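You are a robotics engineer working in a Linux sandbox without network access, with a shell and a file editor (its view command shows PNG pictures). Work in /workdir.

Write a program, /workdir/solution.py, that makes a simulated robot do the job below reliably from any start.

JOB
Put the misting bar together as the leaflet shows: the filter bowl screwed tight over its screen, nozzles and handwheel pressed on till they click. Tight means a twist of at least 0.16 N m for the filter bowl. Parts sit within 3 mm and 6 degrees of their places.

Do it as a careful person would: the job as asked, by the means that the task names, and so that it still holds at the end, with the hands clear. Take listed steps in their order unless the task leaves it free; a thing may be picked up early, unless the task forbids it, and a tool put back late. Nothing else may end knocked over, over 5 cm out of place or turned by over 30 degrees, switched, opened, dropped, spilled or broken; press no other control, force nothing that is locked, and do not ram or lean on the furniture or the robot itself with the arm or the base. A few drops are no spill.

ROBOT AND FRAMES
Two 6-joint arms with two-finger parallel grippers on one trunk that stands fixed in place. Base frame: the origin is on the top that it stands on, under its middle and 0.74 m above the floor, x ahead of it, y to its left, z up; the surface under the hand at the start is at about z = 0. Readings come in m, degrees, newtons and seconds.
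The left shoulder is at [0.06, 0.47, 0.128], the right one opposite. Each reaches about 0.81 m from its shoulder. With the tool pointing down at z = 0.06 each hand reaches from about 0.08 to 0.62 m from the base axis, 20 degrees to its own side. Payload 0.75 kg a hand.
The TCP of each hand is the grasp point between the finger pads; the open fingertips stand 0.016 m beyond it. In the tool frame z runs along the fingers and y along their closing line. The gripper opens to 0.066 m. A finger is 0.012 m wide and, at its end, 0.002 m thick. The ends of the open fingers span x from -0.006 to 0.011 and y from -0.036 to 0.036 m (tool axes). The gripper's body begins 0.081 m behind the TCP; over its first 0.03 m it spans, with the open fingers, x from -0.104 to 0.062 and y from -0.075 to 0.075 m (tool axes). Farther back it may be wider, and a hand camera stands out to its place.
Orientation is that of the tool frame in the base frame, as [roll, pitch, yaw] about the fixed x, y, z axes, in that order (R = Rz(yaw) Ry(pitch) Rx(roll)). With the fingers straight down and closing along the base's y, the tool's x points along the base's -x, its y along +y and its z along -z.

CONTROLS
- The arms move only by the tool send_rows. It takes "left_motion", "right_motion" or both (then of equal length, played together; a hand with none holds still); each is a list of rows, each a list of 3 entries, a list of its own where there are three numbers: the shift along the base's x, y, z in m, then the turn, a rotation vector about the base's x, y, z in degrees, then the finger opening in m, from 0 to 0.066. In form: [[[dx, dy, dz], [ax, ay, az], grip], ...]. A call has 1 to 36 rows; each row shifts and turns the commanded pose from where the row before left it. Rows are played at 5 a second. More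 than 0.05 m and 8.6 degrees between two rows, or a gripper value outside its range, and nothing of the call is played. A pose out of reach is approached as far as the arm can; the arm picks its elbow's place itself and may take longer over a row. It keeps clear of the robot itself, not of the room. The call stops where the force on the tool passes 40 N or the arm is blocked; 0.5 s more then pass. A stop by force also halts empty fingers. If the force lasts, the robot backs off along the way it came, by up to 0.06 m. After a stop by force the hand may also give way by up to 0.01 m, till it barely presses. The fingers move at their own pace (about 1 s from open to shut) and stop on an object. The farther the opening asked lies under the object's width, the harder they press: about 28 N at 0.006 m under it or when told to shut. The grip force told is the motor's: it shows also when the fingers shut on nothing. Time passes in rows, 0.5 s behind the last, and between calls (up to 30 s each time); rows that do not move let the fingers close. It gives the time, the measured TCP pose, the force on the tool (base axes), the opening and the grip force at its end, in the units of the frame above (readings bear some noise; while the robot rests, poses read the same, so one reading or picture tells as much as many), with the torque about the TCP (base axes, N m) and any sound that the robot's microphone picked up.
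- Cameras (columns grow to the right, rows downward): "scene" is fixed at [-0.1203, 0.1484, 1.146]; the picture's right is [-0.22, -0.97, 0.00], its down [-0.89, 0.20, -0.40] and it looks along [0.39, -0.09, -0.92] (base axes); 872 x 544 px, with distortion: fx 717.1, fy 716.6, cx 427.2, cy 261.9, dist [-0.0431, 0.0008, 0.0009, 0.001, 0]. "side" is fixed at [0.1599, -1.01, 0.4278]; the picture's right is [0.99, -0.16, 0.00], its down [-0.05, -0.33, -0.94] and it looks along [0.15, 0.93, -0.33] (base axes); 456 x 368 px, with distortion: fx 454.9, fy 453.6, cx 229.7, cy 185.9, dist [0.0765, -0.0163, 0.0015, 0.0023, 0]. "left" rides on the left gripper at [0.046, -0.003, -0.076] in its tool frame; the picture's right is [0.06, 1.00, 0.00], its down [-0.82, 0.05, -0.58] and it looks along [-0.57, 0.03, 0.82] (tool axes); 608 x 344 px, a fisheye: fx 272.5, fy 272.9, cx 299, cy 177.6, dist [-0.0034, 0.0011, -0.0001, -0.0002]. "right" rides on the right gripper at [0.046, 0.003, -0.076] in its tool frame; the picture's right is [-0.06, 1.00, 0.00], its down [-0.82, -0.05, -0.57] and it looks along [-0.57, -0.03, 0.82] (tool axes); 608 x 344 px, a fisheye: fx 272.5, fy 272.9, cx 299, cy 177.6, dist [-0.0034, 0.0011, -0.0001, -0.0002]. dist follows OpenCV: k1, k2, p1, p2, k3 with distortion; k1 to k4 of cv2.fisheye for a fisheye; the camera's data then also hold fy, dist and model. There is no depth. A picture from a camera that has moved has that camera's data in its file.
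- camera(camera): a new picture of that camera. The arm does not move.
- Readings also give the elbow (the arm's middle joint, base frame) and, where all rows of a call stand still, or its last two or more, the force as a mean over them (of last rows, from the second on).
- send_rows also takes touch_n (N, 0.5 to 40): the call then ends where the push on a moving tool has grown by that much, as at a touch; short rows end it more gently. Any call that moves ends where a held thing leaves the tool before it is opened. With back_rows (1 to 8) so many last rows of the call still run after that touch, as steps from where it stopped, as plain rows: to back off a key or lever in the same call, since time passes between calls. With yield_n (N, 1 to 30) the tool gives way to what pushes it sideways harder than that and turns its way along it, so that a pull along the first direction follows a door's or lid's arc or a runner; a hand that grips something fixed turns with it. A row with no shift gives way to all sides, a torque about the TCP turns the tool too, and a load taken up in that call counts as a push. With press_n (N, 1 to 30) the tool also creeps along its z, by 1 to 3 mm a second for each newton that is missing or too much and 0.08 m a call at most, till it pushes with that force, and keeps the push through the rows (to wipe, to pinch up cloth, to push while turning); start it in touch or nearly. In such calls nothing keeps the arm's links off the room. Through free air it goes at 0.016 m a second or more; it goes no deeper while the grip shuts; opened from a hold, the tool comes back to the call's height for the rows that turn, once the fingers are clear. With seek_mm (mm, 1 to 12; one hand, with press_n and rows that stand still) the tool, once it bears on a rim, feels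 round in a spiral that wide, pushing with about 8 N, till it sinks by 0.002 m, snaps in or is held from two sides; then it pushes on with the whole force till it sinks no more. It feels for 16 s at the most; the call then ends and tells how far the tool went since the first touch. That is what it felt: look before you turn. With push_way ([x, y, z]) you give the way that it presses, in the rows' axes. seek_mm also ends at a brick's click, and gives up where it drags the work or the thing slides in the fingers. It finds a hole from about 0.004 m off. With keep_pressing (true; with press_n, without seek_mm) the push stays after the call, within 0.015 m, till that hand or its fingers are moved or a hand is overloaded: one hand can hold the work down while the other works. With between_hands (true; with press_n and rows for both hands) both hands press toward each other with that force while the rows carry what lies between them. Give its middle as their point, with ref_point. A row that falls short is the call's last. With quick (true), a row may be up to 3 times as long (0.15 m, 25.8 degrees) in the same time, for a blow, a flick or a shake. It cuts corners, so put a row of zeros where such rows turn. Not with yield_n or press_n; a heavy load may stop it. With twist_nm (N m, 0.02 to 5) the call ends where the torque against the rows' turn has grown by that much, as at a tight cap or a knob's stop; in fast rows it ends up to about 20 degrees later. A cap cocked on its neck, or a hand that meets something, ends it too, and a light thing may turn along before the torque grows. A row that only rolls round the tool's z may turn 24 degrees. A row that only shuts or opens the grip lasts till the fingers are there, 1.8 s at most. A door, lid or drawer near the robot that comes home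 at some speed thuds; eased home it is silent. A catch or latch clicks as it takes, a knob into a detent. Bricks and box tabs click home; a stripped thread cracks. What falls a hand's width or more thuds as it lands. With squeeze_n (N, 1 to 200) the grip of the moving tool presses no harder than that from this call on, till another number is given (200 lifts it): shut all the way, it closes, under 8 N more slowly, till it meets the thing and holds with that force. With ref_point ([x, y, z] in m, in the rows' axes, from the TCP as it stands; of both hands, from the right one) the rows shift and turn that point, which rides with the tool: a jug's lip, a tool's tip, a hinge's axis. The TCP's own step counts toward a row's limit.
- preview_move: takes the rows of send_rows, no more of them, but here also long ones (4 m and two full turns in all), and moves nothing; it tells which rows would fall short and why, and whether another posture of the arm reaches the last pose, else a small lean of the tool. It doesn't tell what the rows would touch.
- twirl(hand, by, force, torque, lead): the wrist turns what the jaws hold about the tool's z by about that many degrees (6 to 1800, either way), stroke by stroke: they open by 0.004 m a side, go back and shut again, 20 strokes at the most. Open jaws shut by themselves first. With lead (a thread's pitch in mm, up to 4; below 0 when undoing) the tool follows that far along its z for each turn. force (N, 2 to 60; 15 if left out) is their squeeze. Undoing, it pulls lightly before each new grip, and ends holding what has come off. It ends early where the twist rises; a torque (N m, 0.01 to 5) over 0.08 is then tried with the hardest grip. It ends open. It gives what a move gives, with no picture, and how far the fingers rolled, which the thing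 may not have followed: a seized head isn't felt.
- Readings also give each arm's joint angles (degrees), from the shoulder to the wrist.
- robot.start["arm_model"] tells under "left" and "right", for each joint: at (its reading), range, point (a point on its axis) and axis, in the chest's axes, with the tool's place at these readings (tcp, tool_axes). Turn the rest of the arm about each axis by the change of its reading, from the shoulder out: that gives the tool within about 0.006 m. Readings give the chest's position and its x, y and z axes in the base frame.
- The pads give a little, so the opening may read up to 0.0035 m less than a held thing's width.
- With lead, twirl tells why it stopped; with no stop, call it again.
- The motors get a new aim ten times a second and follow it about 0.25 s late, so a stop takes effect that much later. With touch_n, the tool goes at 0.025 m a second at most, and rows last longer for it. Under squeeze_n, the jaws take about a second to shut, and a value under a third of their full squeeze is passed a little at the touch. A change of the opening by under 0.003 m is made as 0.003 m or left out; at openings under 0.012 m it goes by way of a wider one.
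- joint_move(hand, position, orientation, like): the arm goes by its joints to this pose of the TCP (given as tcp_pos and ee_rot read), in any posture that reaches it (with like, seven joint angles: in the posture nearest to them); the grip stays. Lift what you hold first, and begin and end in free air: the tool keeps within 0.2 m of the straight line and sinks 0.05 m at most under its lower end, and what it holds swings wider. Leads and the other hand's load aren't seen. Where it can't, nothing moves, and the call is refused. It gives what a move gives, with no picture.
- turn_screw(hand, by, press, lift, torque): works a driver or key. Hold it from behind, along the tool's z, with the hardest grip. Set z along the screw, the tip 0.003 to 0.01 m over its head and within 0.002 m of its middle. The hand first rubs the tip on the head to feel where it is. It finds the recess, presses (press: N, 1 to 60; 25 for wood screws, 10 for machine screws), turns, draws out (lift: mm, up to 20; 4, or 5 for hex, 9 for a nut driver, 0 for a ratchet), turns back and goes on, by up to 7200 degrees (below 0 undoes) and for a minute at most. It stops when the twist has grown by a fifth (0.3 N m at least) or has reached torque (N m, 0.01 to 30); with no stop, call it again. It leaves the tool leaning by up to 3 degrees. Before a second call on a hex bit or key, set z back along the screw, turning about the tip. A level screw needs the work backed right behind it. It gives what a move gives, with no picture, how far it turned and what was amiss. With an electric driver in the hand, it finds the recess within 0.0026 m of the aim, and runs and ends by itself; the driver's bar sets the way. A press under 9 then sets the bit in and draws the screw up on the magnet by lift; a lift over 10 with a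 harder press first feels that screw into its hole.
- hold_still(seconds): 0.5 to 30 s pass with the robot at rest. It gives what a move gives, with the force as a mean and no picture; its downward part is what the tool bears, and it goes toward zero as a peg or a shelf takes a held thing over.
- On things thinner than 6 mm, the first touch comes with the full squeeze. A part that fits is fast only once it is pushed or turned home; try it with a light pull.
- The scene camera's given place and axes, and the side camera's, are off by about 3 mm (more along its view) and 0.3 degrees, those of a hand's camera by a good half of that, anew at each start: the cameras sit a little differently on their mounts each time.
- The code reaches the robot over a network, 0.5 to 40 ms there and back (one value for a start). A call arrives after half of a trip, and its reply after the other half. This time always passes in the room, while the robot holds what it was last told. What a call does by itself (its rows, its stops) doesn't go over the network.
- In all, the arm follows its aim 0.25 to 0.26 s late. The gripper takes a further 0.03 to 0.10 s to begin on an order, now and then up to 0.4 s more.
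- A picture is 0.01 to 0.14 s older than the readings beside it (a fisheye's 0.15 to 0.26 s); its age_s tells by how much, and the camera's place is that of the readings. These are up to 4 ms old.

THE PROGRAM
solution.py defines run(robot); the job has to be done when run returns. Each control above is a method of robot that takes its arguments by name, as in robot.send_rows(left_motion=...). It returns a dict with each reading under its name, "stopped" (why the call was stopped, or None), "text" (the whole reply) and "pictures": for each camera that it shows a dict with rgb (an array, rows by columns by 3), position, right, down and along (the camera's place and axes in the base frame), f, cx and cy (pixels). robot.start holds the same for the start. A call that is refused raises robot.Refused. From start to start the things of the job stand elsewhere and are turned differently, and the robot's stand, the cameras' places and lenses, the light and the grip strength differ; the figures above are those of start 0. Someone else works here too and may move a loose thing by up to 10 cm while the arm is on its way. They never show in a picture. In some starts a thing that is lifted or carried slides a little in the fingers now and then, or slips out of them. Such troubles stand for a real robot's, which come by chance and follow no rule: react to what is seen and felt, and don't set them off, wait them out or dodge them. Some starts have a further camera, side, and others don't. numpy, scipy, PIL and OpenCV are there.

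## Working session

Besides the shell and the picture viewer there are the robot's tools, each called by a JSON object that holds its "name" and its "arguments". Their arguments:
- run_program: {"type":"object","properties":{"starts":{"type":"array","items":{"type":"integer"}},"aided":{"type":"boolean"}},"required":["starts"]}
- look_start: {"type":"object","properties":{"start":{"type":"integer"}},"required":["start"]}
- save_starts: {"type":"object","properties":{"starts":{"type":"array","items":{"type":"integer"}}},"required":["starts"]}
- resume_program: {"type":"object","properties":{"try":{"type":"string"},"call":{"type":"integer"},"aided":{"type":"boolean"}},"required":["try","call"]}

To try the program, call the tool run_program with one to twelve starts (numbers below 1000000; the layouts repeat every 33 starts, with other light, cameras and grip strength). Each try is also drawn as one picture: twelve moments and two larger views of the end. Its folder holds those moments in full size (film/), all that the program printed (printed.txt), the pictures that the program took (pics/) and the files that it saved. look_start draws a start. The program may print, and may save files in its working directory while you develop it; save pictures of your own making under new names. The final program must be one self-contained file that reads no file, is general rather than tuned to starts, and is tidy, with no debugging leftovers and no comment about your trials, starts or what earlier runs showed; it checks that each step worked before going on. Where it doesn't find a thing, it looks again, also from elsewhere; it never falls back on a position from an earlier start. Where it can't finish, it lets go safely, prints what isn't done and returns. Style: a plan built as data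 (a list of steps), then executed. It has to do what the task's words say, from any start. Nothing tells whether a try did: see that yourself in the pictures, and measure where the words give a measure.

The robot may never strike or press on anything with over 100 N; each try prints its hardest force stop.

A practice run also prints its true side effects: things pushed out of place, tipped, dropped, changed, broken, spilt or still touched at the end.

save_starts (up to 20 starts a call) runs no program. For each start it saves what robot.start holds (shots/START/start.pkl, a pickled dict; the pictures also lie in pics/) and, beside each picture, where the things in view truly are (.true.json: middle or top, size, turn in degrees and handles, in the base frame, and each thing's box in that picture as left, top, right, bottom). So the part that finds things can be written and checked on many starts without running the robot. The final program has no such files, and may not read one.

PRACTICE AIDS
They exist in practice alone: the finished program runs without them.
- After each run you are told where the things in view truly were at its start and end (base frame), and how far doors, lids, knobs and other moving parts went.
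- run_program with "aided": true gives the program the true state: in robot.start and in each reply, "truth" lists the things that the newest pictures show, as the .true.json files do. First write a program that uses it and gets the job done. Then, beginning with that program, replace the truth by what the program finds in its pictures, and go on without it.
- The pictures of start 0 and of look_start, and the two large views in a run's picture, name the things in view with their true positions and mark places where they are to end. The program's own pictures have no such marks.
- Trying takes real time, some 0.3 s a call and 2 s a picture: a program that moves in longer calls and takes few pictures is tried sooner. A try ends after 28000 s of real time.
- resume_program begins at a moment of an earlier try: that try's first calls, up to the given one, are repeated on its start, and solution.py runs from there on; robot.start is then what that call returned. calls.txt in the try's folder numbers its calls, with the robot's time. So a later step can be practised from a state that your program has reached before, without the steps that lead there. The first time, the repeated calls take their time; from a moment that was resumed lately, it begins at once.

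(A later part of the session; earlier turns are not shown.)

```bash
cd /workdir/dev && ls -la && cat mk.sh && cat core.py
```

```text
total 48180
drwxr-xr-x 3 agent agent     4096 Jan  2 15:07 .
drwxr-xr-x 8 agent agent     4096 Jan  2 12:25 ..
-rw-r--r-- 1 agent agent     1224 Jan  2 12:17 Gpipe.pkl
-rw-r--r-- 1 agent agent     1252 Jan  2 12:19 Gpipe2.pkl
-rw-r--r-- 1 agent agent  5192406 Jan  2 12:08 T0.pkl
-rw-r--r-- 1 agent agent  2042104 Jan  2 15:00 a.png
-rw-r--r-- 1 agent agent     2243 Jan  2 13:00 aid.py
-rw-r--r-- 1 agent agent  2277754 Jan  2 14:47 b.png
-rw-r--r-- 1 agent agent     1789 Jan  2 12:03 base.py
-rw-r--r-- 1 agent agent     7931 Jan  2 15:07 bench.py
-rw-r--r-- 1 agent agent  5070879 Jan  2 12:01 c.png
-rw-r--r-- 1 agent agent     9160 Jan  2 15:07 core.py
-rw-r--r-- 1 agent agent  5012439 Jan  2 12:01 d.png
-rw-r--r-- 1 agent agent      828 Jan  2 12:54 dbg.py
-rw-r--r-- 1 agent agent     1700 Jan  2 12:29 e1.py
-rw-r--r-- 1 agent agent     1582 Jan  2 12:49 e2.py
-rw-r--r-- 1 agent agent      698 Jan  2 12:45 e3.py
-rw-r--r-- 1 agent agent      851 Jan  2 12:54 e4.py
-rw-r--r-- 1 agent agent     4771 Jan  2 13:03 e5.py
-rw-r--r-- 1 agent agent     3621 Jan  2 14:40 e6.py
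-rw-r--r-- 1 agent agent     1787 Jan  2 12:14 fing0.py
-rw-r--r-- 1 agent agent     1837 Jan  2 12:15 fing1.py
-rw-r--r-- 1 agent agent      843 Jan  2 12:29 fr.py
-rw-r--r-- 1 agent agent     3027 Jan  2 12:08 geo0.py
-rw-r--r-- 1 agent agent     1442 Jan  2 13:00 grasp.py
-rw-r--r-- 1 agent agent 28774985 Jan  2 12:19 items.pkl
-rw-r--r-- 1 agent agent     4334 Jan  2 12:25 kin.py
-rw-r--r-- 1 agent agent     3295 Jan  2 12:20 kin0.py
-rw-r--r-- 1 agent agent     4947 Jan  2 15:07 kinds.py
-rw-r--r-- 1 agent agent   302278 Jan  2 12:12 left.png
-rw-r--r-- 1 agent agent     1703 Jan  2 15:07 log.py
-rw-r--r-- 1 agent agent    11156 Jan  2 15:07 look.py
-rw-r--r-- 1 agent agent     2013 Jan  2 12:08 m0.py
-rwxr-xr-x 1 agent agent      358 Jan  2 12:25 mk.sh
drwxr-xr-x 2 agent agent     4096 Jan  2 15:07 old
-rw-r--r-- 1 agent agent     2247 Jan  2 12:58 parts1.py
-rw-r--r-- 1 agent agent     3759 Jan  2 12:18 pipe1.py
-rw-r--r-- 1 agent agent      992 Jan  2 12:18 pipe2.py
-rw-r--r-- 1 agent agent     1565 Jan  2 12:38 q.py
-rw-r--r-- 1 agent agent    10228 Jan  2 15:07 rig.py
-rw-r--r-- 1 agent agent   353111 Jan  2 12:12 right.png
-rw-r--r-- 1 agent agent    11307 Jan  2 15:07 see.py
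-rw-r--r-- 1 agent agent     1414 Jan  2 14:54 sh.py
-rw-r--r-- 1 agent agent     2321 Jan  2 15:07 shapes.py
-rw-r--r-- 1 agent agent      593 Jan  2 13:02 show.py
-rw-r--r-- 1 agent agent      611 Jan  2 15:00 t_leaf.py
-rw-r--r-- 1 agent agent      554 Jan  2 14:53 t_like.py
-rw-r--r-- 1 agent agent     2062 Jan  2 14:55 t_see.py
-rw-r--r-- 1 agent agent     3833 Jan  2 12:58 tools.py
-rw-r--r-- 1 agent agent     8362 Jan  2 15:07 track.py
-rw-r--r-- 1 agent agent    45850 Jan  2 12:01 truths.txt
-rw-r--r-- 1 agent agent     4464 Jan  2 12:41 world.py
#!/bin/bash
# usage: mk.sh mod1 mod2 ... -> solution.py
cd /workdir/dev
python3 - "$@" <<'PY'
import sys,re
out=[]
for m in sys.argv[1:]:
    s=open(m+'.py').read()
    s=re.sub(r'^from \w+ import \*\n','',s,flags=re.M)
    out.append(s.strip('\n')+'\n')
open('/workdir/solution.py','w').write('\n\n'.join(out))
PY
python3 -m py_compile /workdir/solution.py
from collections import namedtuple

import cv2
import numpy as np
from scipy.linalg import block_diag
from scipy.sparse.csgraph import dijkstra
from scipy.spatial import ConvexHull
from scipy.spatial.transform import Rotation

MM = 0.001
UP = np.array([0.0, 0.0, 1.0])


def unit(v):
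    v = np.asarray(v, float)
    return v / np.maximum(np.linalg.norm(v, axis=-1, keepdims=True), 1e-12)


def turn(w):
    return Rotation.from_rotvec(w).as_matrix()


def rotvec(R):
    return Rotation.from_matrix(R).as_rotvec()


def pose(R=np.eye(3), p=(0, 0, 0)):
    T = np.eye(4)
    T[:3, :3], T[:3, 3] = R, p
    return T


def inv(T):
    return pose(T[:3, :3].T, -T[:3, :3].T @ T[:3, 3])


def apply(T, X):
    return np.asarray(X, float) @ T[:3, :3].T + T[:3, 3]


def nudge(v):
    """The pose that turns by v[:3] and shifts by v[3:]."""
    return pose(turn(v[:3]), v[3:])


def gap(A, B):
    """The six numbers v with A @ nudge(v) = B."""
    D = inv(A) @ B
    return np.r_[rotvec(D[:3, :3]), D[:3, 3]]


class View:
    """A picture with its lens; points are given in the camera's frame."""

    def __init__(self, pic):
        self.rgb = np.ascontiguousarray(pic["rgb"])
        self.h, self.w = self.rgb.shape[:2]
        self.f = np.array([pic["f"], pic.get("fy", pic["f"])])
        self.c = np.array([pic["cx"], pic["cy"]])
        self.dist = np.r_[pic.get("dist", ()), np.zeros(5)]
        self.fisheye = pic.get("model") == "fisheye"
        axes = np.stack([pic["right"], pic["down"], pic["along"]], 1)
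        self.given = pose(Rotation.from_matrix(axes).as_matrix(), pic["position"])
        self.img = self.rgb.astype(np.float32)

    def project(self, X):
        d = self.dist
        x, y, z = X[..., 0], X[..., 1], X[..., 2]
        if self.fisheye:
            r = np.hypot(x, y) + 1e-12
            t = np.arctan2(r, z)
            q = t * t
            s = t * (1 + q * (d[0] + q * (d[1] + q * (d[2] + q * d[3])))) / r
            u, v = x * s, y * s
        else:
            z = np.maximum(z, 1e-3)
            x, y = x / z, y / z
            q = np.minimum(x * x + y * y, 2.0)
            s = 1 + q * (d[0] + q * (d[1] + q * d[4]))
            u = x * s + 2 * d[2] * x * y + d[3] * (q + 2 * x * x)
            v = y * s + d[2] * (q + 2 * y * y) + 2 * d[3] * x * y
        return np.stack([u, v], -1) * self.f + self.c

    def rays(self, uv):
        want = np.asarray(uv, float)
        aim = (want - self.c) / self.f
        for _ in range(4):
            if self.fisheye:
                t = np.linalg.norm(aim, axis=-1, keepdims=True) + 1e-12
                D = np.concatenate([aim * np.sin(t) / t, np.cos(t)], -1)
            else:
                D = unit(np.concatenate([aim, np.ones_like(aim[..., :1])], -1))
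            aim = aim + (want - self.project(D)) / self.f
        return D


def sample(img, uv):
    """Bilinear look-up of an image at pixel places of any shape."""
    flat = uv.reshape(-1, 2).astype(np.float32)
    n = len(flat)
    grid = np.zeros((n // 1024 + 1, 1024, 2), np.float32)
    grid.reshape(-1, 2)[:n] = flat
    out = cv2.remap(img, grid, None, cv2.INTER_LINEAR, borderMode=cv2.BORDER_CONSTANT)
    return out.reshape((-1,) + img.shape[2:])[:n].reshape(uv.shape[:-1] + img.shape[2:])


class Lathe:
    """A solid of revolution about its frame's z. The profile, (radius, height, colour of the next stretch) in mm,
    runs up the outside from the foot."""

    def __init__(self, profile, frame=np.eye(4), creases=None):
        self.r = np.array([p[0] for p in profile]) * MM
        self.z = np.array([p[1] for p in profile]) * MM
        self.colour = np.array([p[2] for p in profile[:-1]])
        self.frame = frame
        along = unit(np.stack([np.diff(self.r), np.diff(self.z)], 1))
        self.normal = np.stack([along[:, 1], -along[:, 0]], 1)
        self.creases = [i for i in range(len(self.r)) if self.r[i] > 0] if creases is None else creases

    def hit(self, eye, D):
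        """Distance, colour and normal where rays from the eye first meet the solid."""
        R = self.frame[:3, :3]
        e, d = (eye - self.frame[:3, 3]) @ R, D @ R
        dist, colour, normal = np.full(len(D), np.inf), np.zeros(len(D), int), np.zeros((len(D), 3))
        mid = np.array([0, 0, (self.z.min() + self.z.max()) / 2]) - e
        near = np.flatnonzero(mid @ mid - (d @ mid) ** 2 < self.r.max() ** 2 + np.ptp(self.z) ** 2 / 4)
        if not len(near):
            return dist, colour, normal
        d = d[near]
        dz = np.diff(self.z)
        dz = np.where(np.abs(dz) < 1e-5, 1e-5, dz)
        k = np.diff(self.r) / dz
        m = self.r[:-1] + k * (e[2] - self.z[:-1])
        a = (d[:, :2] ** 2).sum(1)[:, None] - (k * d[:, 2:]) ** 2
        b = (d[:, :2] @ e[:2])[:, None] - m * k * d[:, 2:]
        root = b * b - a * (e[:2] @ e[:2] - m * m)
        a = np.where(np.abs(a) < 1e-14, 1e-14, a)
        t = (-b[..., None] + np.sqrt(np.maximum(root, 0))[..., None] * [-1, 1]) / a[..., None]
        part = (e[2] + t * d[:, 2, None, None] - self.z[:-1, None]) / dz[:, None]
        t = np.where((root[..., None] > 0) & (part >= 0) & (part <= 1) & (t > 0), t, np.inf).min(2)
        seg = t.argmin(1)
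        dist[near], colour[near] = t.min(1), self.colour[seg]
        radial = unit(e[:2] + d[:, :2] * np.minimum(dist[near], 9)[:, None])
        normal[near] = np.c_[radial * self.normal[seg, :1], self.normal[seg, 1]] @ R.T
        return dist, colour, normal

    def edges(self, eye, step):
        """Points and tangents along the creases and the outline seen from the eye."""
        e = apply(inv(self.frame), eye)
        base, far = np.arctan2(e[1], e[0]), np.hypot(e[0], e[1]) + 1e-9
        P, T = [], []
        for i in self.creases:
            n = max(8, int(2 * np.pi * round(self.r[i], 3) / step))
            a = base + (np.arange(n) + 0.5) * 2 * np.pi / n
            P.append(np.stack([self.r[i] * np.cos(a), self.r[i] * np.sin(a), np.full(n, self.z[i])], 1))
            T.append(np.stack([-np.sin(a), np.cos(a), np.zeros(n)], 1))
        for i, (nr, nz) in enumerate(self.normal):
            cos = (self.r[i] - nz / nr * (e[2] - self.z[i])) / far if nr > 0.2 else 2
            if abs(cos) < 1:
                n = max(1, int(np.hypot(self.r[i + 1] - self.r[i], self.z[i + 1] - self.z[i]) / step))
                for a in base + np.arccos(cos) * np.array([-1, 1]):
                    ends = np.stack([self.r[i:i + 2] * np.cos(a), self.r[i:i + 2] * np.sin(a), self.z[i:i + 2]], 1)
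                    P.append(ends[0] + (np.arange(n)[:, None] + 0.5) / n * (ends[1] - ends[0]))
                    T.append(np.tile(unit(ends[1] - ends[0]), (n, 1)))
        if not P:
            return np.zeros((0, 3)), np.zeros((0, 3))
        return apply(self.frame, np.vstack(P)), np.vstack(T) @ self.frame[:3, :3].T


class Hull:
    """A convex solid round some corners (mm); lines names the pairs of corners that count as edges."""

    def __init__(self, corners, colour, lines=(), frame=np.eye(4)):
        self.corners, self.colour, self.lines = apply(frame, np.array(corners) * MM), colour, lines
        self.planes = ConvexHull(self.corners).equations

    def hit(self, eye, D):
        rate = D @ self.planes[:, :3].T
        t = -(self.planes[:, :3] @ eye + self.planes[:, 3]) / np.where(np.abs(rate) < 1e-12, 1e-12, rate)
        entries = np.where(rate < -1e-12, t, -np.inf)
        enter, leave = entries.max(1), np.where(rate < -1e-12, np.inf, t).min(1)
        dist = np.where((enter < leave) & (enter > 0), enter, np.inf)
        return dist, np.full(len(D), self.colour), self.planes[entries.argmax(1), :3]

    def edges(self, eye, step):
        P, T = [np.zeros((0, 3))], [np.zeros((0, 3))]
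        for a, b in (self.corners[list(line)] for line in self.lines):
            n = max(1, int(np.linalg.norm(b - a) / step / 1.5))
            P.append(a + (np.arange(n)[:, None] + 0.5) / n * (b - a))
            T.append(np.tile(unit(b - a), (n, 1)))
        return np.vstack(P), np.vstack(T)


def block(lo, hi, colour, rim=False, frame=np.eye(4)):
    """A box between two corners (mm); with rim, the rim of its top counts as edges."""
    ring = [(lo[0], lo[1]), (hi[0], lo[1]), (hi[0], hi[1]), (lo[0], hi[1])]
    lines = [(0, 1), (1, 2), (2, 3), (3, 0)] if rim else []
    return Hull([(x, y, z) for z in (hi[2], lo[2]) for x, y in ring], colour, lines, frame)


class Moved:
    """A solid as it is met by rays in another frame, in which its own lies at T."""

    def __init__(self, solid, T):
        self.solid, self.T = solid, T

    def hit(self, eye, D):
        dist, colour, normal = self.solid.hit(apply(inv(self.T), eye), D @ self.T[:3, :3])
        return dist, colour, normal @ self.T[:3, :3].T


def cast(solids, eye, D):
    """Distance, colour, normal and solid's number at the first hit of each ray."""
    dist, colour = np.full(len(D), np.inf), np.zeros(len(D), int)
    normal, which = np.zeros((len(D), 3)), np.full(len(D), -1)
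    for i, solid in enumerate(solids):
        t, c, n = solid.hit(eye, D)
        k = t < dist
        dist[k], colour[k], normal[k], which[k] = t[k], c[k], n[k], i
    return dist, colour, normal, which
```

```bash
cd /workdir/dev && cat log.py track.py shapes.py
```

```text
from core import *
import pickle, traceback, time, os
np.set_printoptions(linewidth=200,suppress=True,precision=2)
OUT=None; TRACE=[]; LOG=[]; T0=time.time(); NOW=[0]; TRUTH=[[]]
def say(*a):
    global OUT
    if OUT is None: OUT=open('out.txt','w')
    print('%4d'%NOW[0],*[round(float(x),2) if isinstance(x,(float,np.floating)) else x for x in a],file=OUT,flush=True)
def said(arm):
    r=arm.reply; NOW[0]=r['time_s']
    for l in r['text'].split('\n'):
        if l.startswith('heard'): say('   ',l)
def mm(v): return v*np.repeat([57.3,1000],3)
def st(arm,tag=''):
    r=arm.reply; n=arm.name
    say('   ',tag,'miss',arm.miss([0,0,.012])*1000,'F',np.array(r.get(n+'_mean force',r[n+'_ft_force'])),'open %.1f'%(arm.opening*1000),r[n+'_grasp_force'])
def keep(tag,view,b,*things):
    LOG.append(dict(tag=tag,t=NOW[0],name=view.name,pic=dict(rgb=cv2.imencode('.png',view.rgb)[1],f=view.f[0],fy=view.f[1],cx=view.c[0],cy=view.c[1],dist=view.dist[:5],model='fisheye' if view.fisheye else '',right=view.given[:3,0],down=view.given[:3,1],along=view.given[:3,2],position=view.given[:3,3]),
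        cam=b.gauge.camera(view),mount=b.gauge.mount(view.name) if view.name!='scene' else None,pipe=b.gauge.pipe(),opening={a.name:a.opening for a in b.arms},free=cv2.imencode('.png',view.free.astype('uint8'))[1],grey=b.greys[view.name],
        boards=list(b.boards),things=[(k.name,T.copy()) for k,T in things]))
    return '#%d'%(len(LOG)-1)
def dump(): pickle.dump(LOG,open('log.pkl','wb'))
def where(part): return '%s %s tilt %.0f head %.0f sc %.2f'%(part.kind.name[-6:],(part.middle*1000).round(1),np.degrees(np.arccos(np.clip(part.T[2,2],-1,1))),np.degrees(np.arctan2(part.T[1,2],part.T[0,2])),part.score)
from core import *

NONE, WHITE, BLACK, BRASS, GREY, RED, ORANGE, BLUE, CLEAR, WOOD, HOLE, MESH = range(12)
PALETTE = np.array([[150, 146, 140], [235, 235, 235], [62, 62, 62], [230, 185, 50], [170, 170, 170], [230, 55, 50],
                    [240, 130, 50], [65, 125, 230], [160, 170, 185], [175, 143, 112], [120, 120, 120],
                    [150, 140, 130]], float)
VIVID = (BRASS, RED, ORANGE, BLUE)


def features(rgb):
    """Log brightness, red over green and green over blue."""
    total = (rgb[..., 0] + rgb[..., 1] + rgb[..., 2]) / 3 + 10
    return np.stack([np.log(total), (rgb[..., 0] - rgb[..., 1]) / total, (rgb[..., 1] - rgb[..., 2]) / total], -1)


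def prepare(view, grey=(1, 1, 1)):
    view.img = view.img / np.float32(grey)
    view.feat = features(cv2.GaussianBlur(view.img, (0, 0), 0.6))
    view.free = np.zeros((view.h, view.w), np.float32)
    view.free[3:-3, 3:-3] = 1
    if view.fisheye:
        v, u = np.mgrid[:view.h, :view.w]
        view.free[np.hypot(u - view.c[0], v - view.c[1]) > 0.485 * view.w] = 0
    view.slopes = {}
    view.level, view.white = np.percentile(view.feat[..., 0], (60, 98))
    return view


def slopes(view, blur):
    if blur not in view.slopes:
        soft = cv2.GaussianBlur(view.feat, (0, 0), blur) * (blur * 2.5 / 8)
        view.slopes[blur] = [cv2.Sobel(soft, -1, *d) * view.free[..., None] for d in ((1, 0), (0, 1))]
    return view.slopes[blur]


class Outline:
    """The visible edges of some solids at the pose T (in the camera's frame), with the change of colour across each."""

    def __init__(self, view, solids, T, up=UP, others=(), pitch=4.0, step=None):
        R, eye = T[:3, :3], inv(T)[:3, 3]
        step = step or max(1.2 * MM, pitch * np.linalg.norm(eye) / view.f[0])
        P, D = map(np.vstack, zip(*[s.edges(eye, step) for s in solids]))
        index = np.flatnonzero(sample(view.free, view.project(apply(T, P))) > 0.9)
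        P, D = P[index], D[index]
        scene = list(solids) + list(others)
        seen = cast(scene, eye, unit(P - eye))[0] > np.linalg.norm(P - eye, axis=1) - MM
        P, D, index = P[seen], D[seen], index[seen]
        uv = view.project(apply(T, P))
        normal = unit(view.project(apply(T, P + D * 1e-4)) - uv)[:, ::-1] * [1, -1]
        sides = np.concatenate([uv - normal, uv + normal])
        _, colour, facing, _ = cast(scene, eye, view.rays(sides) @ R)
        shade = np.where(colour == NONE, 1, 0.68 + 0.32 * np.maximum(facing @ up, 0))
        before, after = np.split(features(PALETTE[colour] * shade[:, None]), 2)
        colours = colour.reshape(2, -1)
        change = after - before
        vivid = np.isin(colours, VIVID).any(0)
        change[vivid & (colours[0] != colours[1]) & (colours != BLACK).all(0), 0] *= 0.2
        change[vivid & (colours[0] == colours[1])] *= 0.7
        size = np.linalg.norm(change, axis=1)
        keep = size > 0.15
        self.view, self.P, self.normal, self.index = view, P[keep], normal[keep], index[keep]
        self.change, self.size, self.colours = unit(change[keep]), size[keep], colours[:, keep]

    def pixels(self, T):
        """Where the edges lie in the picture, and how that changes with T @ nudge(v)."""
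        X = apply(T, self.P)
        uv = self.view.project(X)
        shift = np.stack([self.view.project(X + a * 1e-5) - uv for a in T[:3, :3].T], -1) / 1e-5
        return uv, np.concatenate([np.cross(self.P[:, None], shift), shift], -1)

    def support(self, uv, blur):
        """Mean agreement with the picture for each of many placings uv of the edges."""
        gx, gy = slopes(self.view, blur)
        a = (self.change * self.normal[:, :1]).astype(np.float32)
        b = (self.change * self.normal[:, 1:]).astype(np.float32)
        step = np.einsum("hnc,nc->hn", sample(gx, uv), a) + np.einsum("hnc,nc->hn", sample(gy, uv), b)
        return np.tanh(step / (0.6 * self.size).astype(np.float32)) @ np.sqrt(self.size) / np.sqrt(self.size).sum()

    def measure(self, uv, reach):
        """How far along its normal each edge truly lies, and how plainly it shows there."""
        s = np.arange(-reach - 2, reach + 2.01, 0.5)
        line = uv[:, None] + s[:, None] * self.normal[:, None]
        side = self.normal[:, None, ::-1] * [1, -1]
        feat = sample(self.view.feat, line - side) + sample(self.view.feat, line + side)
        raw = sample(self.view.img, line - side) + sample(self.view.img, line) + sample(self.view.img, line + side)
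        plain = np.tanh(np.einsum("nsc,nc->ns", feat[:, 6:] - feat[:, :-6], self.change) / self.size[:, None])
        sharp = np.linalg.norm(raw[:, 5:-1] + raw[:, 4:-2] - raw[:, 2:-4] - raw[:, 1:-5], axis=2)
        peak = (sharp[:, 1:-1] >= sharp[:, :-2]) & (sharp[:, 1:-1] > sharp[:, 2:])
        plain = plain[:, 1:-1] * peak * (sample(self.view.free, line[:, 4:-4]) > 0.9)
        best = (plain * np.exp(-0.5 * (s[4:-4] / reach) ** 2)).argmax(1)
        n = np.arange(len(uv))
        a, b, c = (sharp[n, best + k] for k in range(3))
        fine = np.clip(0.25 * (a - c) / np.minimum(a - 2 * b + c, -1e-6), -0.25, 0.25)
        return s[4:-4][best] + fine, np.clip(plain[n, best] * 1.6 - 0.2, 0, 1)


class Fit:
    """A pose fitted to a picture: T, what the picture tells of it (info, pull) and the share of edges that agree."""

    def __init__(self, T, info=np.zeros((6, 6)), pull=np.zeros(6), score=0.0, count=0):
        self.T, self.info, self.pull, self.score, self.count = T, info, pull, score, count


def refine(view, solids, T, prior, cov, reaches=(5, 3, 2, 2), **how):
    stiff = np.linalg.inv(cov)
    for k, reach in enumerate(reaches):
        if k in (0, 2):
            edges = Outline(view, solids, T, **how)
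            if len(edges.P) < 12:
                return Fit(T)
        uv, J = edges.pixels(T)
        off, plain = edges.measure(uv, reach)
        A = np.einsum("ni,nij->nj", edges.normal, J)
        trust = plain * np.minimum(edges.size * 2, 1) * min(1, 80 / len(off)) / 0.5 ** 2
        v = np.zeros(6)
        for width in (reach * 0.6, reach * 0.4, reach * 0.3):
            w = trust / (1 + ((off - A @ v) / width) ** 2) ** 2
            info, pull = A.T @ (A * w[:, None]), A.T @ (w * off)
            v = np.linalg.solve(info + stiff, pull - stiff @ gap(prior, T))
        T = T @ nudge(v)
    agree = plain * np.exp(-0.5 * (off - A @ v) ** 2)
    return Fit(T, info, pull - info @ v, agree @ edges.size / edges.size.sum(), len(off))


def locate(view, solids, prior, cov, tries=3, draws=2500, **how):
    """The best fit of the solids near the prior pose, whose doubt is cov."""
    edges = Outline(view, solids, prior, pitch=6.0, **how)
    if len(edges.P) < 12:
        return Fit(prior)
    uv, J = edges.pixels(prior)
    J = J.reshape(-1, 6) @ np.linalg.cholesky(cov)
    spread = np.sqrt((J ** 2).sum() / len(uv))
    rng = np.random.default_rng(0)
    starts = [np.zeros(6)]
    if spread > 2.5:
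        def rate(Z, blur):
            return edges.support(uv + (Z @ J.T).reshape(len(Z), -1, 2), blur) - 0.003 * (Z ** 2).sum(1)

        blurs = [b for b in (6, 3, 1.5) if b < spread * 0.7]
        Z = rng.standard_normal((draws, 6)) * 1.3
        order, starts = np.argsort(-rate(Z, blurs[0])), []
        moved = J.T @ J / len(uv)
        for z in Z[order[:300]]:
            if len(starts) < tries and all((z - s) @ moved @ (z - s) > (2.5 * blurs[0]) ** 2 for s in starts):
                starts.append(z)
        for blur in np.repeat(blurs, 2):
            wobble = np.linalg.cholesky(np.linalg.inv(moved * 3 / blur ** 2 + np.eye(6) * 2))
            for i, z in enumerate(starts):
                Z = z + rng.standard_normal((150, 6)) @ wobble.T
                starts[i] = Z[np.argsort(-rate(Z, blur))[:6]].mean(0)
    fits = [refine(view, solids, prior @ nudge(np.linalg.cholesky(cov) @ z), prior, cov, **how) for z in starts]
    stiff = np.linalg.inv(cov)
    return max(fits, key=lambda f: f.score - 0.003 * gap(prior, f.T) @ stiff @ gap(prior, f.T))


def doubt_about(centre, angle, shift, axes=np.eye(3)):
    """Covariance of a pose that may be turned (degrees) about a point and shifted (m), along some axes; the point and
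    the axes are given in its own frame."""
    G = block_diag(axes, axes)
    G[3:, :3] = np.cross(np.eye(3), centre) @ axes
    return G @ np.diag(np.r_[np.radians(angle) * np.ones(3), shift * np.ones(3)] ** 2) @ G.T
from track import *


def at(x=0.0, y=0.0, z=0.0):
    return pose(p=np.array([x, y, z]) * MM)


def about_z(angle):
    return pose(turn([0, 0, angle]))


def fingers(opening, frame=np.eye(4)):
    """The two fingers, each a wedge on a knuckle, in the tool's frame."""
    wedge = [(8, -0.1, 16.3), (-1.8, -0.1, 16.3), (8, 2, 16.3), (-1.8, 2, 16.3),
             (18.1, 24.2, -34.7), (18.1, 4.9, -34.7), (-20.1, 4.9, -34.7), (-20.1, 22.2, -34.7)]
    knuckle = [(x, y, z) for x, z in ((17, -35), (26, -42), (27, -49), (23, -57), (21, -79), (-31, -79), (-20, -35))
               for y in (3, 24)]
    return [Hull([(x, side * (y + opening / 2 / MM), z) for x, y, z in corners], BLACK, lines, frame)
            for side in (-1, 1) for corners, lines in ((wedge, [(0, 1), (2, 4), (1, 6)]), (knuckle, []))]


PAD = np.array([3, 0, 11]) * MM
STEM, HEAD, SOCKETS = -124.2, -62.2, (-0.5, 47.5, 95.5, 143.5)


def pipe_solids():
    """The pipe on its plate; x runs from the hose barb to the end cap."""
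    along = pose(turn([0, np.pi / 2, 0]), [0, 0, 29.8 * MM])
    solids = [
        block([-167.7, -44.3, 0], [182.5, 44.3, 8.4], GREY, rim=True),
        Lathe([(0, -181.7, BRASS), (6.8, -181.7, BRASS), (6.8, -151.7, BRASS), (10.6, -151.7, BRASS),
               (10.6, -142.4, WHITE), (12.6, -142.4, WHITE), (12.6, 165.2, WHITE), (16, 165.2, WHITE),
               (16, 179.3, WHITE), (0, 179.3, NONE)], along),
        Lathe([(15.8, 9.9, BRASS), (15.8, 49.8, BRASS), (8.85, 54.2, BRASS), (8.85, 66, BRASS), (3.7, 66, BRASS),
               (3.7, 73.7, BRASS), (2.1, 80, BRASS), (0, 80, NONE)], at(STEM)),
        Lathe([(22.7, 9.8, BLACK), (22.7, 55.5, BLACK), (17.2, 55.5, BLACK), (17.2, 67.3, BLACK), (13.2, 67.3, BLACK),
               (13.2, 54, BLACK), (0, 54, NONE)], at(HEAD), [0, 1, 3, 4])]
    for x in SOCKETS:
        solids.append(Lathe([(11, 29.8, WHITE), (11, 70.4, WHITE), (7.4, 70.4, WHITE), (5.9, 69.4, HOLE),
                             (5.9, 50, HOLE), (0, 50, NONE)], at(x), [1, 3]))
        solids.append(Lathe([(0, x - 16, WHITE), (15.4, x - 16, WHITE), (15.4, x + 16, WHITE), (0, x + 16, NONE)], along))
    return solids + [block([x - 5.1, side * 10.7, 8.4], [x + 5.1, side * 16.5, 35.1], BLACK, rim=True)
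                     for x in (24.3, 120.4) for side in (-1, 1)]


PIPE = pipe_solids()
```

```bash
cd /workdir/dev && cat kin.py world.py
```

```text
from core import *


def spin(axis, angle):
    return Rotation.from_rotvec(np.multiply.outer(angle, axis)).as_matrix()


def wrap(angle):
    return (angle + np.pi) % (2 * np.pi) - np.pi


class Chain:
    """The kinematics of one arm; joint angles are in radians, one row a posture."""

    def __init__(self, start, name):
        model = start["arm_model"][name]
        point = np.array(model["point"])
        upper = point[3] - point[1]
        self.sense = np.sign(model["axis"][0][2])
        self.shoulder = point[1] + np.round(start["chest position"], 3)
        self.upper, self.fore = np.linalg.norm(upper), np.linalg.norm(point[5] - point[3])
        self.hand = np.linalg.norm(model["tcp"] - point[5])
        heading = self.sense * np.radians(model["at"][0])
        self.crook = np.arctan2(upper[:2] @ [np.cos(heading), np.sin(heading)], upper[2]) - np.radians(model["at"][1])
        self.limits = np.radians(np.delete(model["range"], 2, 0))

    def forward(self, Q):
        """The joints' points and axes, and the tool's poses."""
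        Q = np.atleast_2d(Q)
        roll, pitch = UP * self.sense, np.array([0.0, 1, 0])
        links = [(roll, 0 * UP), (pitch, self.upper * np.array([np.sin(self.crook), 0, np.cos(self.crook)])),
                 (pitch, self.fore * UP), (roll, 0 * UP), (pitch, 0 * UP), (roll, self.hand * UP)]
        R, p = np.tile(np.eye(3), (len(Q), 1, 1)), np.tile(self.shoulder, (len(Q), 1))
        points, axes = [], []
        for angle, (axis, link) in zip(Q.T, links):
            points.append(p)
            axes.append(R @ axis)
            R = R @ spin(axis, angle)
            p = p + R @ link
        T = np.tile(np.eye(4), (len(Q), 1, 1))
        T[:, :3, :3], T[:, :3, 3] = R, p
        return np.stack(points, 1), np.stack(axes, 1), T

    def tool(self, q):
        return self.forward(q)[2][0]

    def jacobian(self, q):
        """Turn and shift of the tool (base axes) for each joint."""
        points, axes, T = (x[0] for x in self.forward(q))
        return np.c_[axes, np.cross(axes, T[:3, 3] - points)].T

    def inverse(self, T):
        """Postures for these tool poses, elbow up and wrist bent down, and the least room any joint has left."""
        T = np.reshape(T, (-1, 4, 4))
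        w = T[:, :3, 3] - self.hand * T[:, :3, 2] - self.shoulder
        heading, far = np.arctan2(w[:, 1], w[:, 0]), np.linalg.norm(w, axis=1)
        bend = np.arccos(np.clip((far ** 2 - self.upper ** 2 - self.fore ** 2) / (2 * self.upper * self.fore), -1, 1))
        lean = np.arccos(w[:, 2] / far) - np.arctan2(self.fore * np.sin(bend), self.upper + self.fore * np.cos(bend))
        W = (spin(UP, heading) @ spin([0, 1, 0], lean + bend)).transpose(0, 2, 1) @ T[:, :3, :3]
        Q = np.stack([self.sense * heading, lean - self.crook, bend + self.crook,
                      self.sense * np.arctan2(W[:, 1, 2], W[:, 0, 2]), np.arccos(np.clip(W[:, 2, 2], -1, 1)),
                      self.sense * np.arctan2(W[:, 2, 1], -W[:, 2, 0])], 1)
        return Q, self.room(Q)

    def room(self, Q):
        """How far (radians) postures keep from the joints' ends, a straight elbow and a straight wrist."""
        lo = np.maximum(self.limits[:, 0], [-9, -9, self.crook + 0.12, -9, 0.15, -9])
        return np.minimum(Q - lo, self.limits[:, 1] - Q).min(-1)

    def weight(self, Q):
        """Roughly the torque of gravity on each joint (N m)."""
        points, axes, T = self.forward(Q)
        masses = [(1, 0.8, (points[:, 1] + points[:, 2]) / 2), (2, 0.55, 0.4 * points[:, 2] + 0.6 * points[:, 4]),
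                  (5, 0.7, points[:, 4] + T[:, :3, :3] @ [-0.02, 0, 0.09])]
        return sum((np.arange(6) <= last) * (np.cross(centre[:, None] - points, -9.81 * mass * UP) * axes).sum(2)
                   for last, mass, centre in masses)

    def read(self, reply, name):
        """The posture that best fits all of a reply's readings."""
        q = np.radians(np.delete(reply[name + "_joint angles"], 2))
        T, R = self.tool(q), Rotation.from_euler("xyz", reply[name + "_ee_rot"], degrees=True).as_matrix()
        miss = np.r_[rotvec(R @ T[:3, :3].T), reply[name + "_tcp_pos"] - T[:3, 3]]
        J, w = self.jacobian(q), np.repeat([1 / 0.001, 1 / 0.0001], 3) ** 2
        return q + np.linalg.solve(J.T * w @ J + np.eye(6) / 0.0008 ** 2, J.T @ (w * miss))
from shapes import *
from kin import *


class Prism:
    """An obstacle: a box between two corners (mm) in some frame, grown sideways by a radius."""

    def __init__(self, lo, hi, frame=np.eye(4), radius=0.0):
        lo, hi = np.array(lo) * MM, np.array(hi) * MM
        centre = frame @ pose(p=(lo + hi) / 2)
        self.back, self.half, self.radius = inv(centre), (hi - lo) / 2, radius * MM
        reach = np.abs(centre[:3, :3]) @ (self.half + [self.radius, self.radius, 0])
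        self.lo, self.hi = centre[:3, 3] - reach, centre[:3, 3] + reach

    def distance(self, X):
        x, y, z = (np.abs(apply(self.back, X)) - self.half).T
        flat = np.hypot(np.maximum(x, 0), np.maximum(y, 0)) + np.minimum(np.maximum(x, y), 0) - self.radius
        return np.hypot(np.maximum(flat, 0), np.maximum(z, 0)) + np.minimum(np.maximum(flat, z), 0)


def rod(radius, z0, z1, frame):
    return Prism([0, 0, z0], [0, 0, z1], frame, radius)


def clearance(balls, obstacles, enough=0.03):
    """The least distance of each row of balls (x, y, z, radius) from the obstacles."""
    flat = balls.reshape(-1, 4)
    lo, hi = (flat[:, :3] - flat[:, 3:] - enough).T.copy(), (flat[:, :3] + flat[:, 3:] + enough).T.copy()
    least = np.full(len(flat), enough)
    for thing in obstacles:
        near = np.flatnonzero(((lo < thing.hi[:, None]) & (hi > thing.lo[:, None])).all(0))
        if len(near):
            least[near] = np.minimum(least[near], thing.distance(flat[near, :3]) - flat[near, 3])
    return least.reshape(balls.shape[:-1]).min(-1)


def hand_balls(opening):
    """Balls that cover the gripper, with a margin that grows away from the fingertips."""
    balls = [(x, y, -98, 25) for x in (-14, 10) for y in (-57, -28, 0, 28, 57)]
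    balls += [(-86, 0, -112, 38), (-55, 0, -120, 33), (50, 0, -86, 20), (35, 0, -105, 24), (0, 0, -130, 47),
              (0, 0, -165, 47)]
    for side in (-1, 1):
        balls += [(x, side * (opening / 2 / MM + 13.5), z, 15) for x in (-19, -1, 16) for z in (-44, -60, -76)]
        for z in (16.3, 11, 4, -4, -13, -23, -34):
            k = (16.3 - z) / 51
            balls += [(x, side * (opening / 2 / MM + y), z, 1.5 + 3 * k)
                      for x in np.linspace(-1.8 - 18.3 * k, 8 + 10.1 * k, 3 + (k > 0.5)) for y in (5 * k, 2 + 22 * k)]
    return np.array(balls) * MM


def carried(T, balls):
    """The balls as they lie in each of the frames T."""
    centres = np.einsum("nij,kj->nki", T[:, :3, :3], balls[:, :3]) + T[:, None, :3, 3]
    return np.concatenate([centres, np.broadcast_to(balls[:, 3:], centres.shape[:2] + (1,))], 2)


def arm_balls(chain, Q, tool_balls):
    """Balls that cover the arm in each posture: the upper arm's five first, then forearm and tool."""
    points, axes, T = chain.forward(Q)
    shoulder, elbow, wrist = points[:, 1], points[:, 2], points[:, 4]
    corner = elbow - np.sin(chain.crook) * np.cross(axes[:, 1], elbow - shoulder)
    links = [(shoulder, corner, t, 0.055) for t in (0.4, 0.55, 0.7, 0.85, 1)]
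    links += [(elbow, wrist, t, 0.05 if t < 0.8 else 0.06) for t in np.linspace(0, 1, 8)]
    balls = np.stack([np.c_[a + (b - a) * t, np.full(len(T), r)] for a, b, t, r in links], 1)
    return np.concatenate([balls, carried(T, tool_balls)], 1)


TABLE = Prism([-2000, -2000, -500], [2000, 2000, 0])
FIXTURES = [Prism([-2000, 645, 0], [2000, 900, 2000]), rod(62, 0, 25, at()), rod(32, 0, 1100, at())]


def stand(chain):
    """The foot and the shoulder housing of an arm."""
    foot = pose(p=chain.shoulder * [1, 1, 0])
    return [rod(105, 0, 14, foot), rod(68, 0, 160, foot), Prism([-170, -55, 0], [0, 55, 75], foot)]


def route(start, goal, waypoints, is_free):
    """The shortest chain of postures from start to goal by way of the waypoints whose every leg is free, or None."""
    nodes = np.vstack([start, goal, waypoints])
    cost = np.linalg.norm((nodes[:, None] - nodes) * [1, 1, 0.8, 0.4, 0.5, 0.3], axis=2) + 0.15
    checked = set()
    for _ in range(150):
        before = dijkstra(cost, indices=0, return_predecessors=True)[1]
        if before[1] < 0:
            break
        path = [1]
        while path[0]:
            path.insert(0, before[path[0]])
        for a, b in zip(path, path[1:]):
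            if (a, b) not in checked and not is_free(nodes[a], nodes[b]):
                cost[a, b] = cost[b, a] = np.inf
                break
            checked.add((a, b))
        else:
            return nodes[path]
    return None
```

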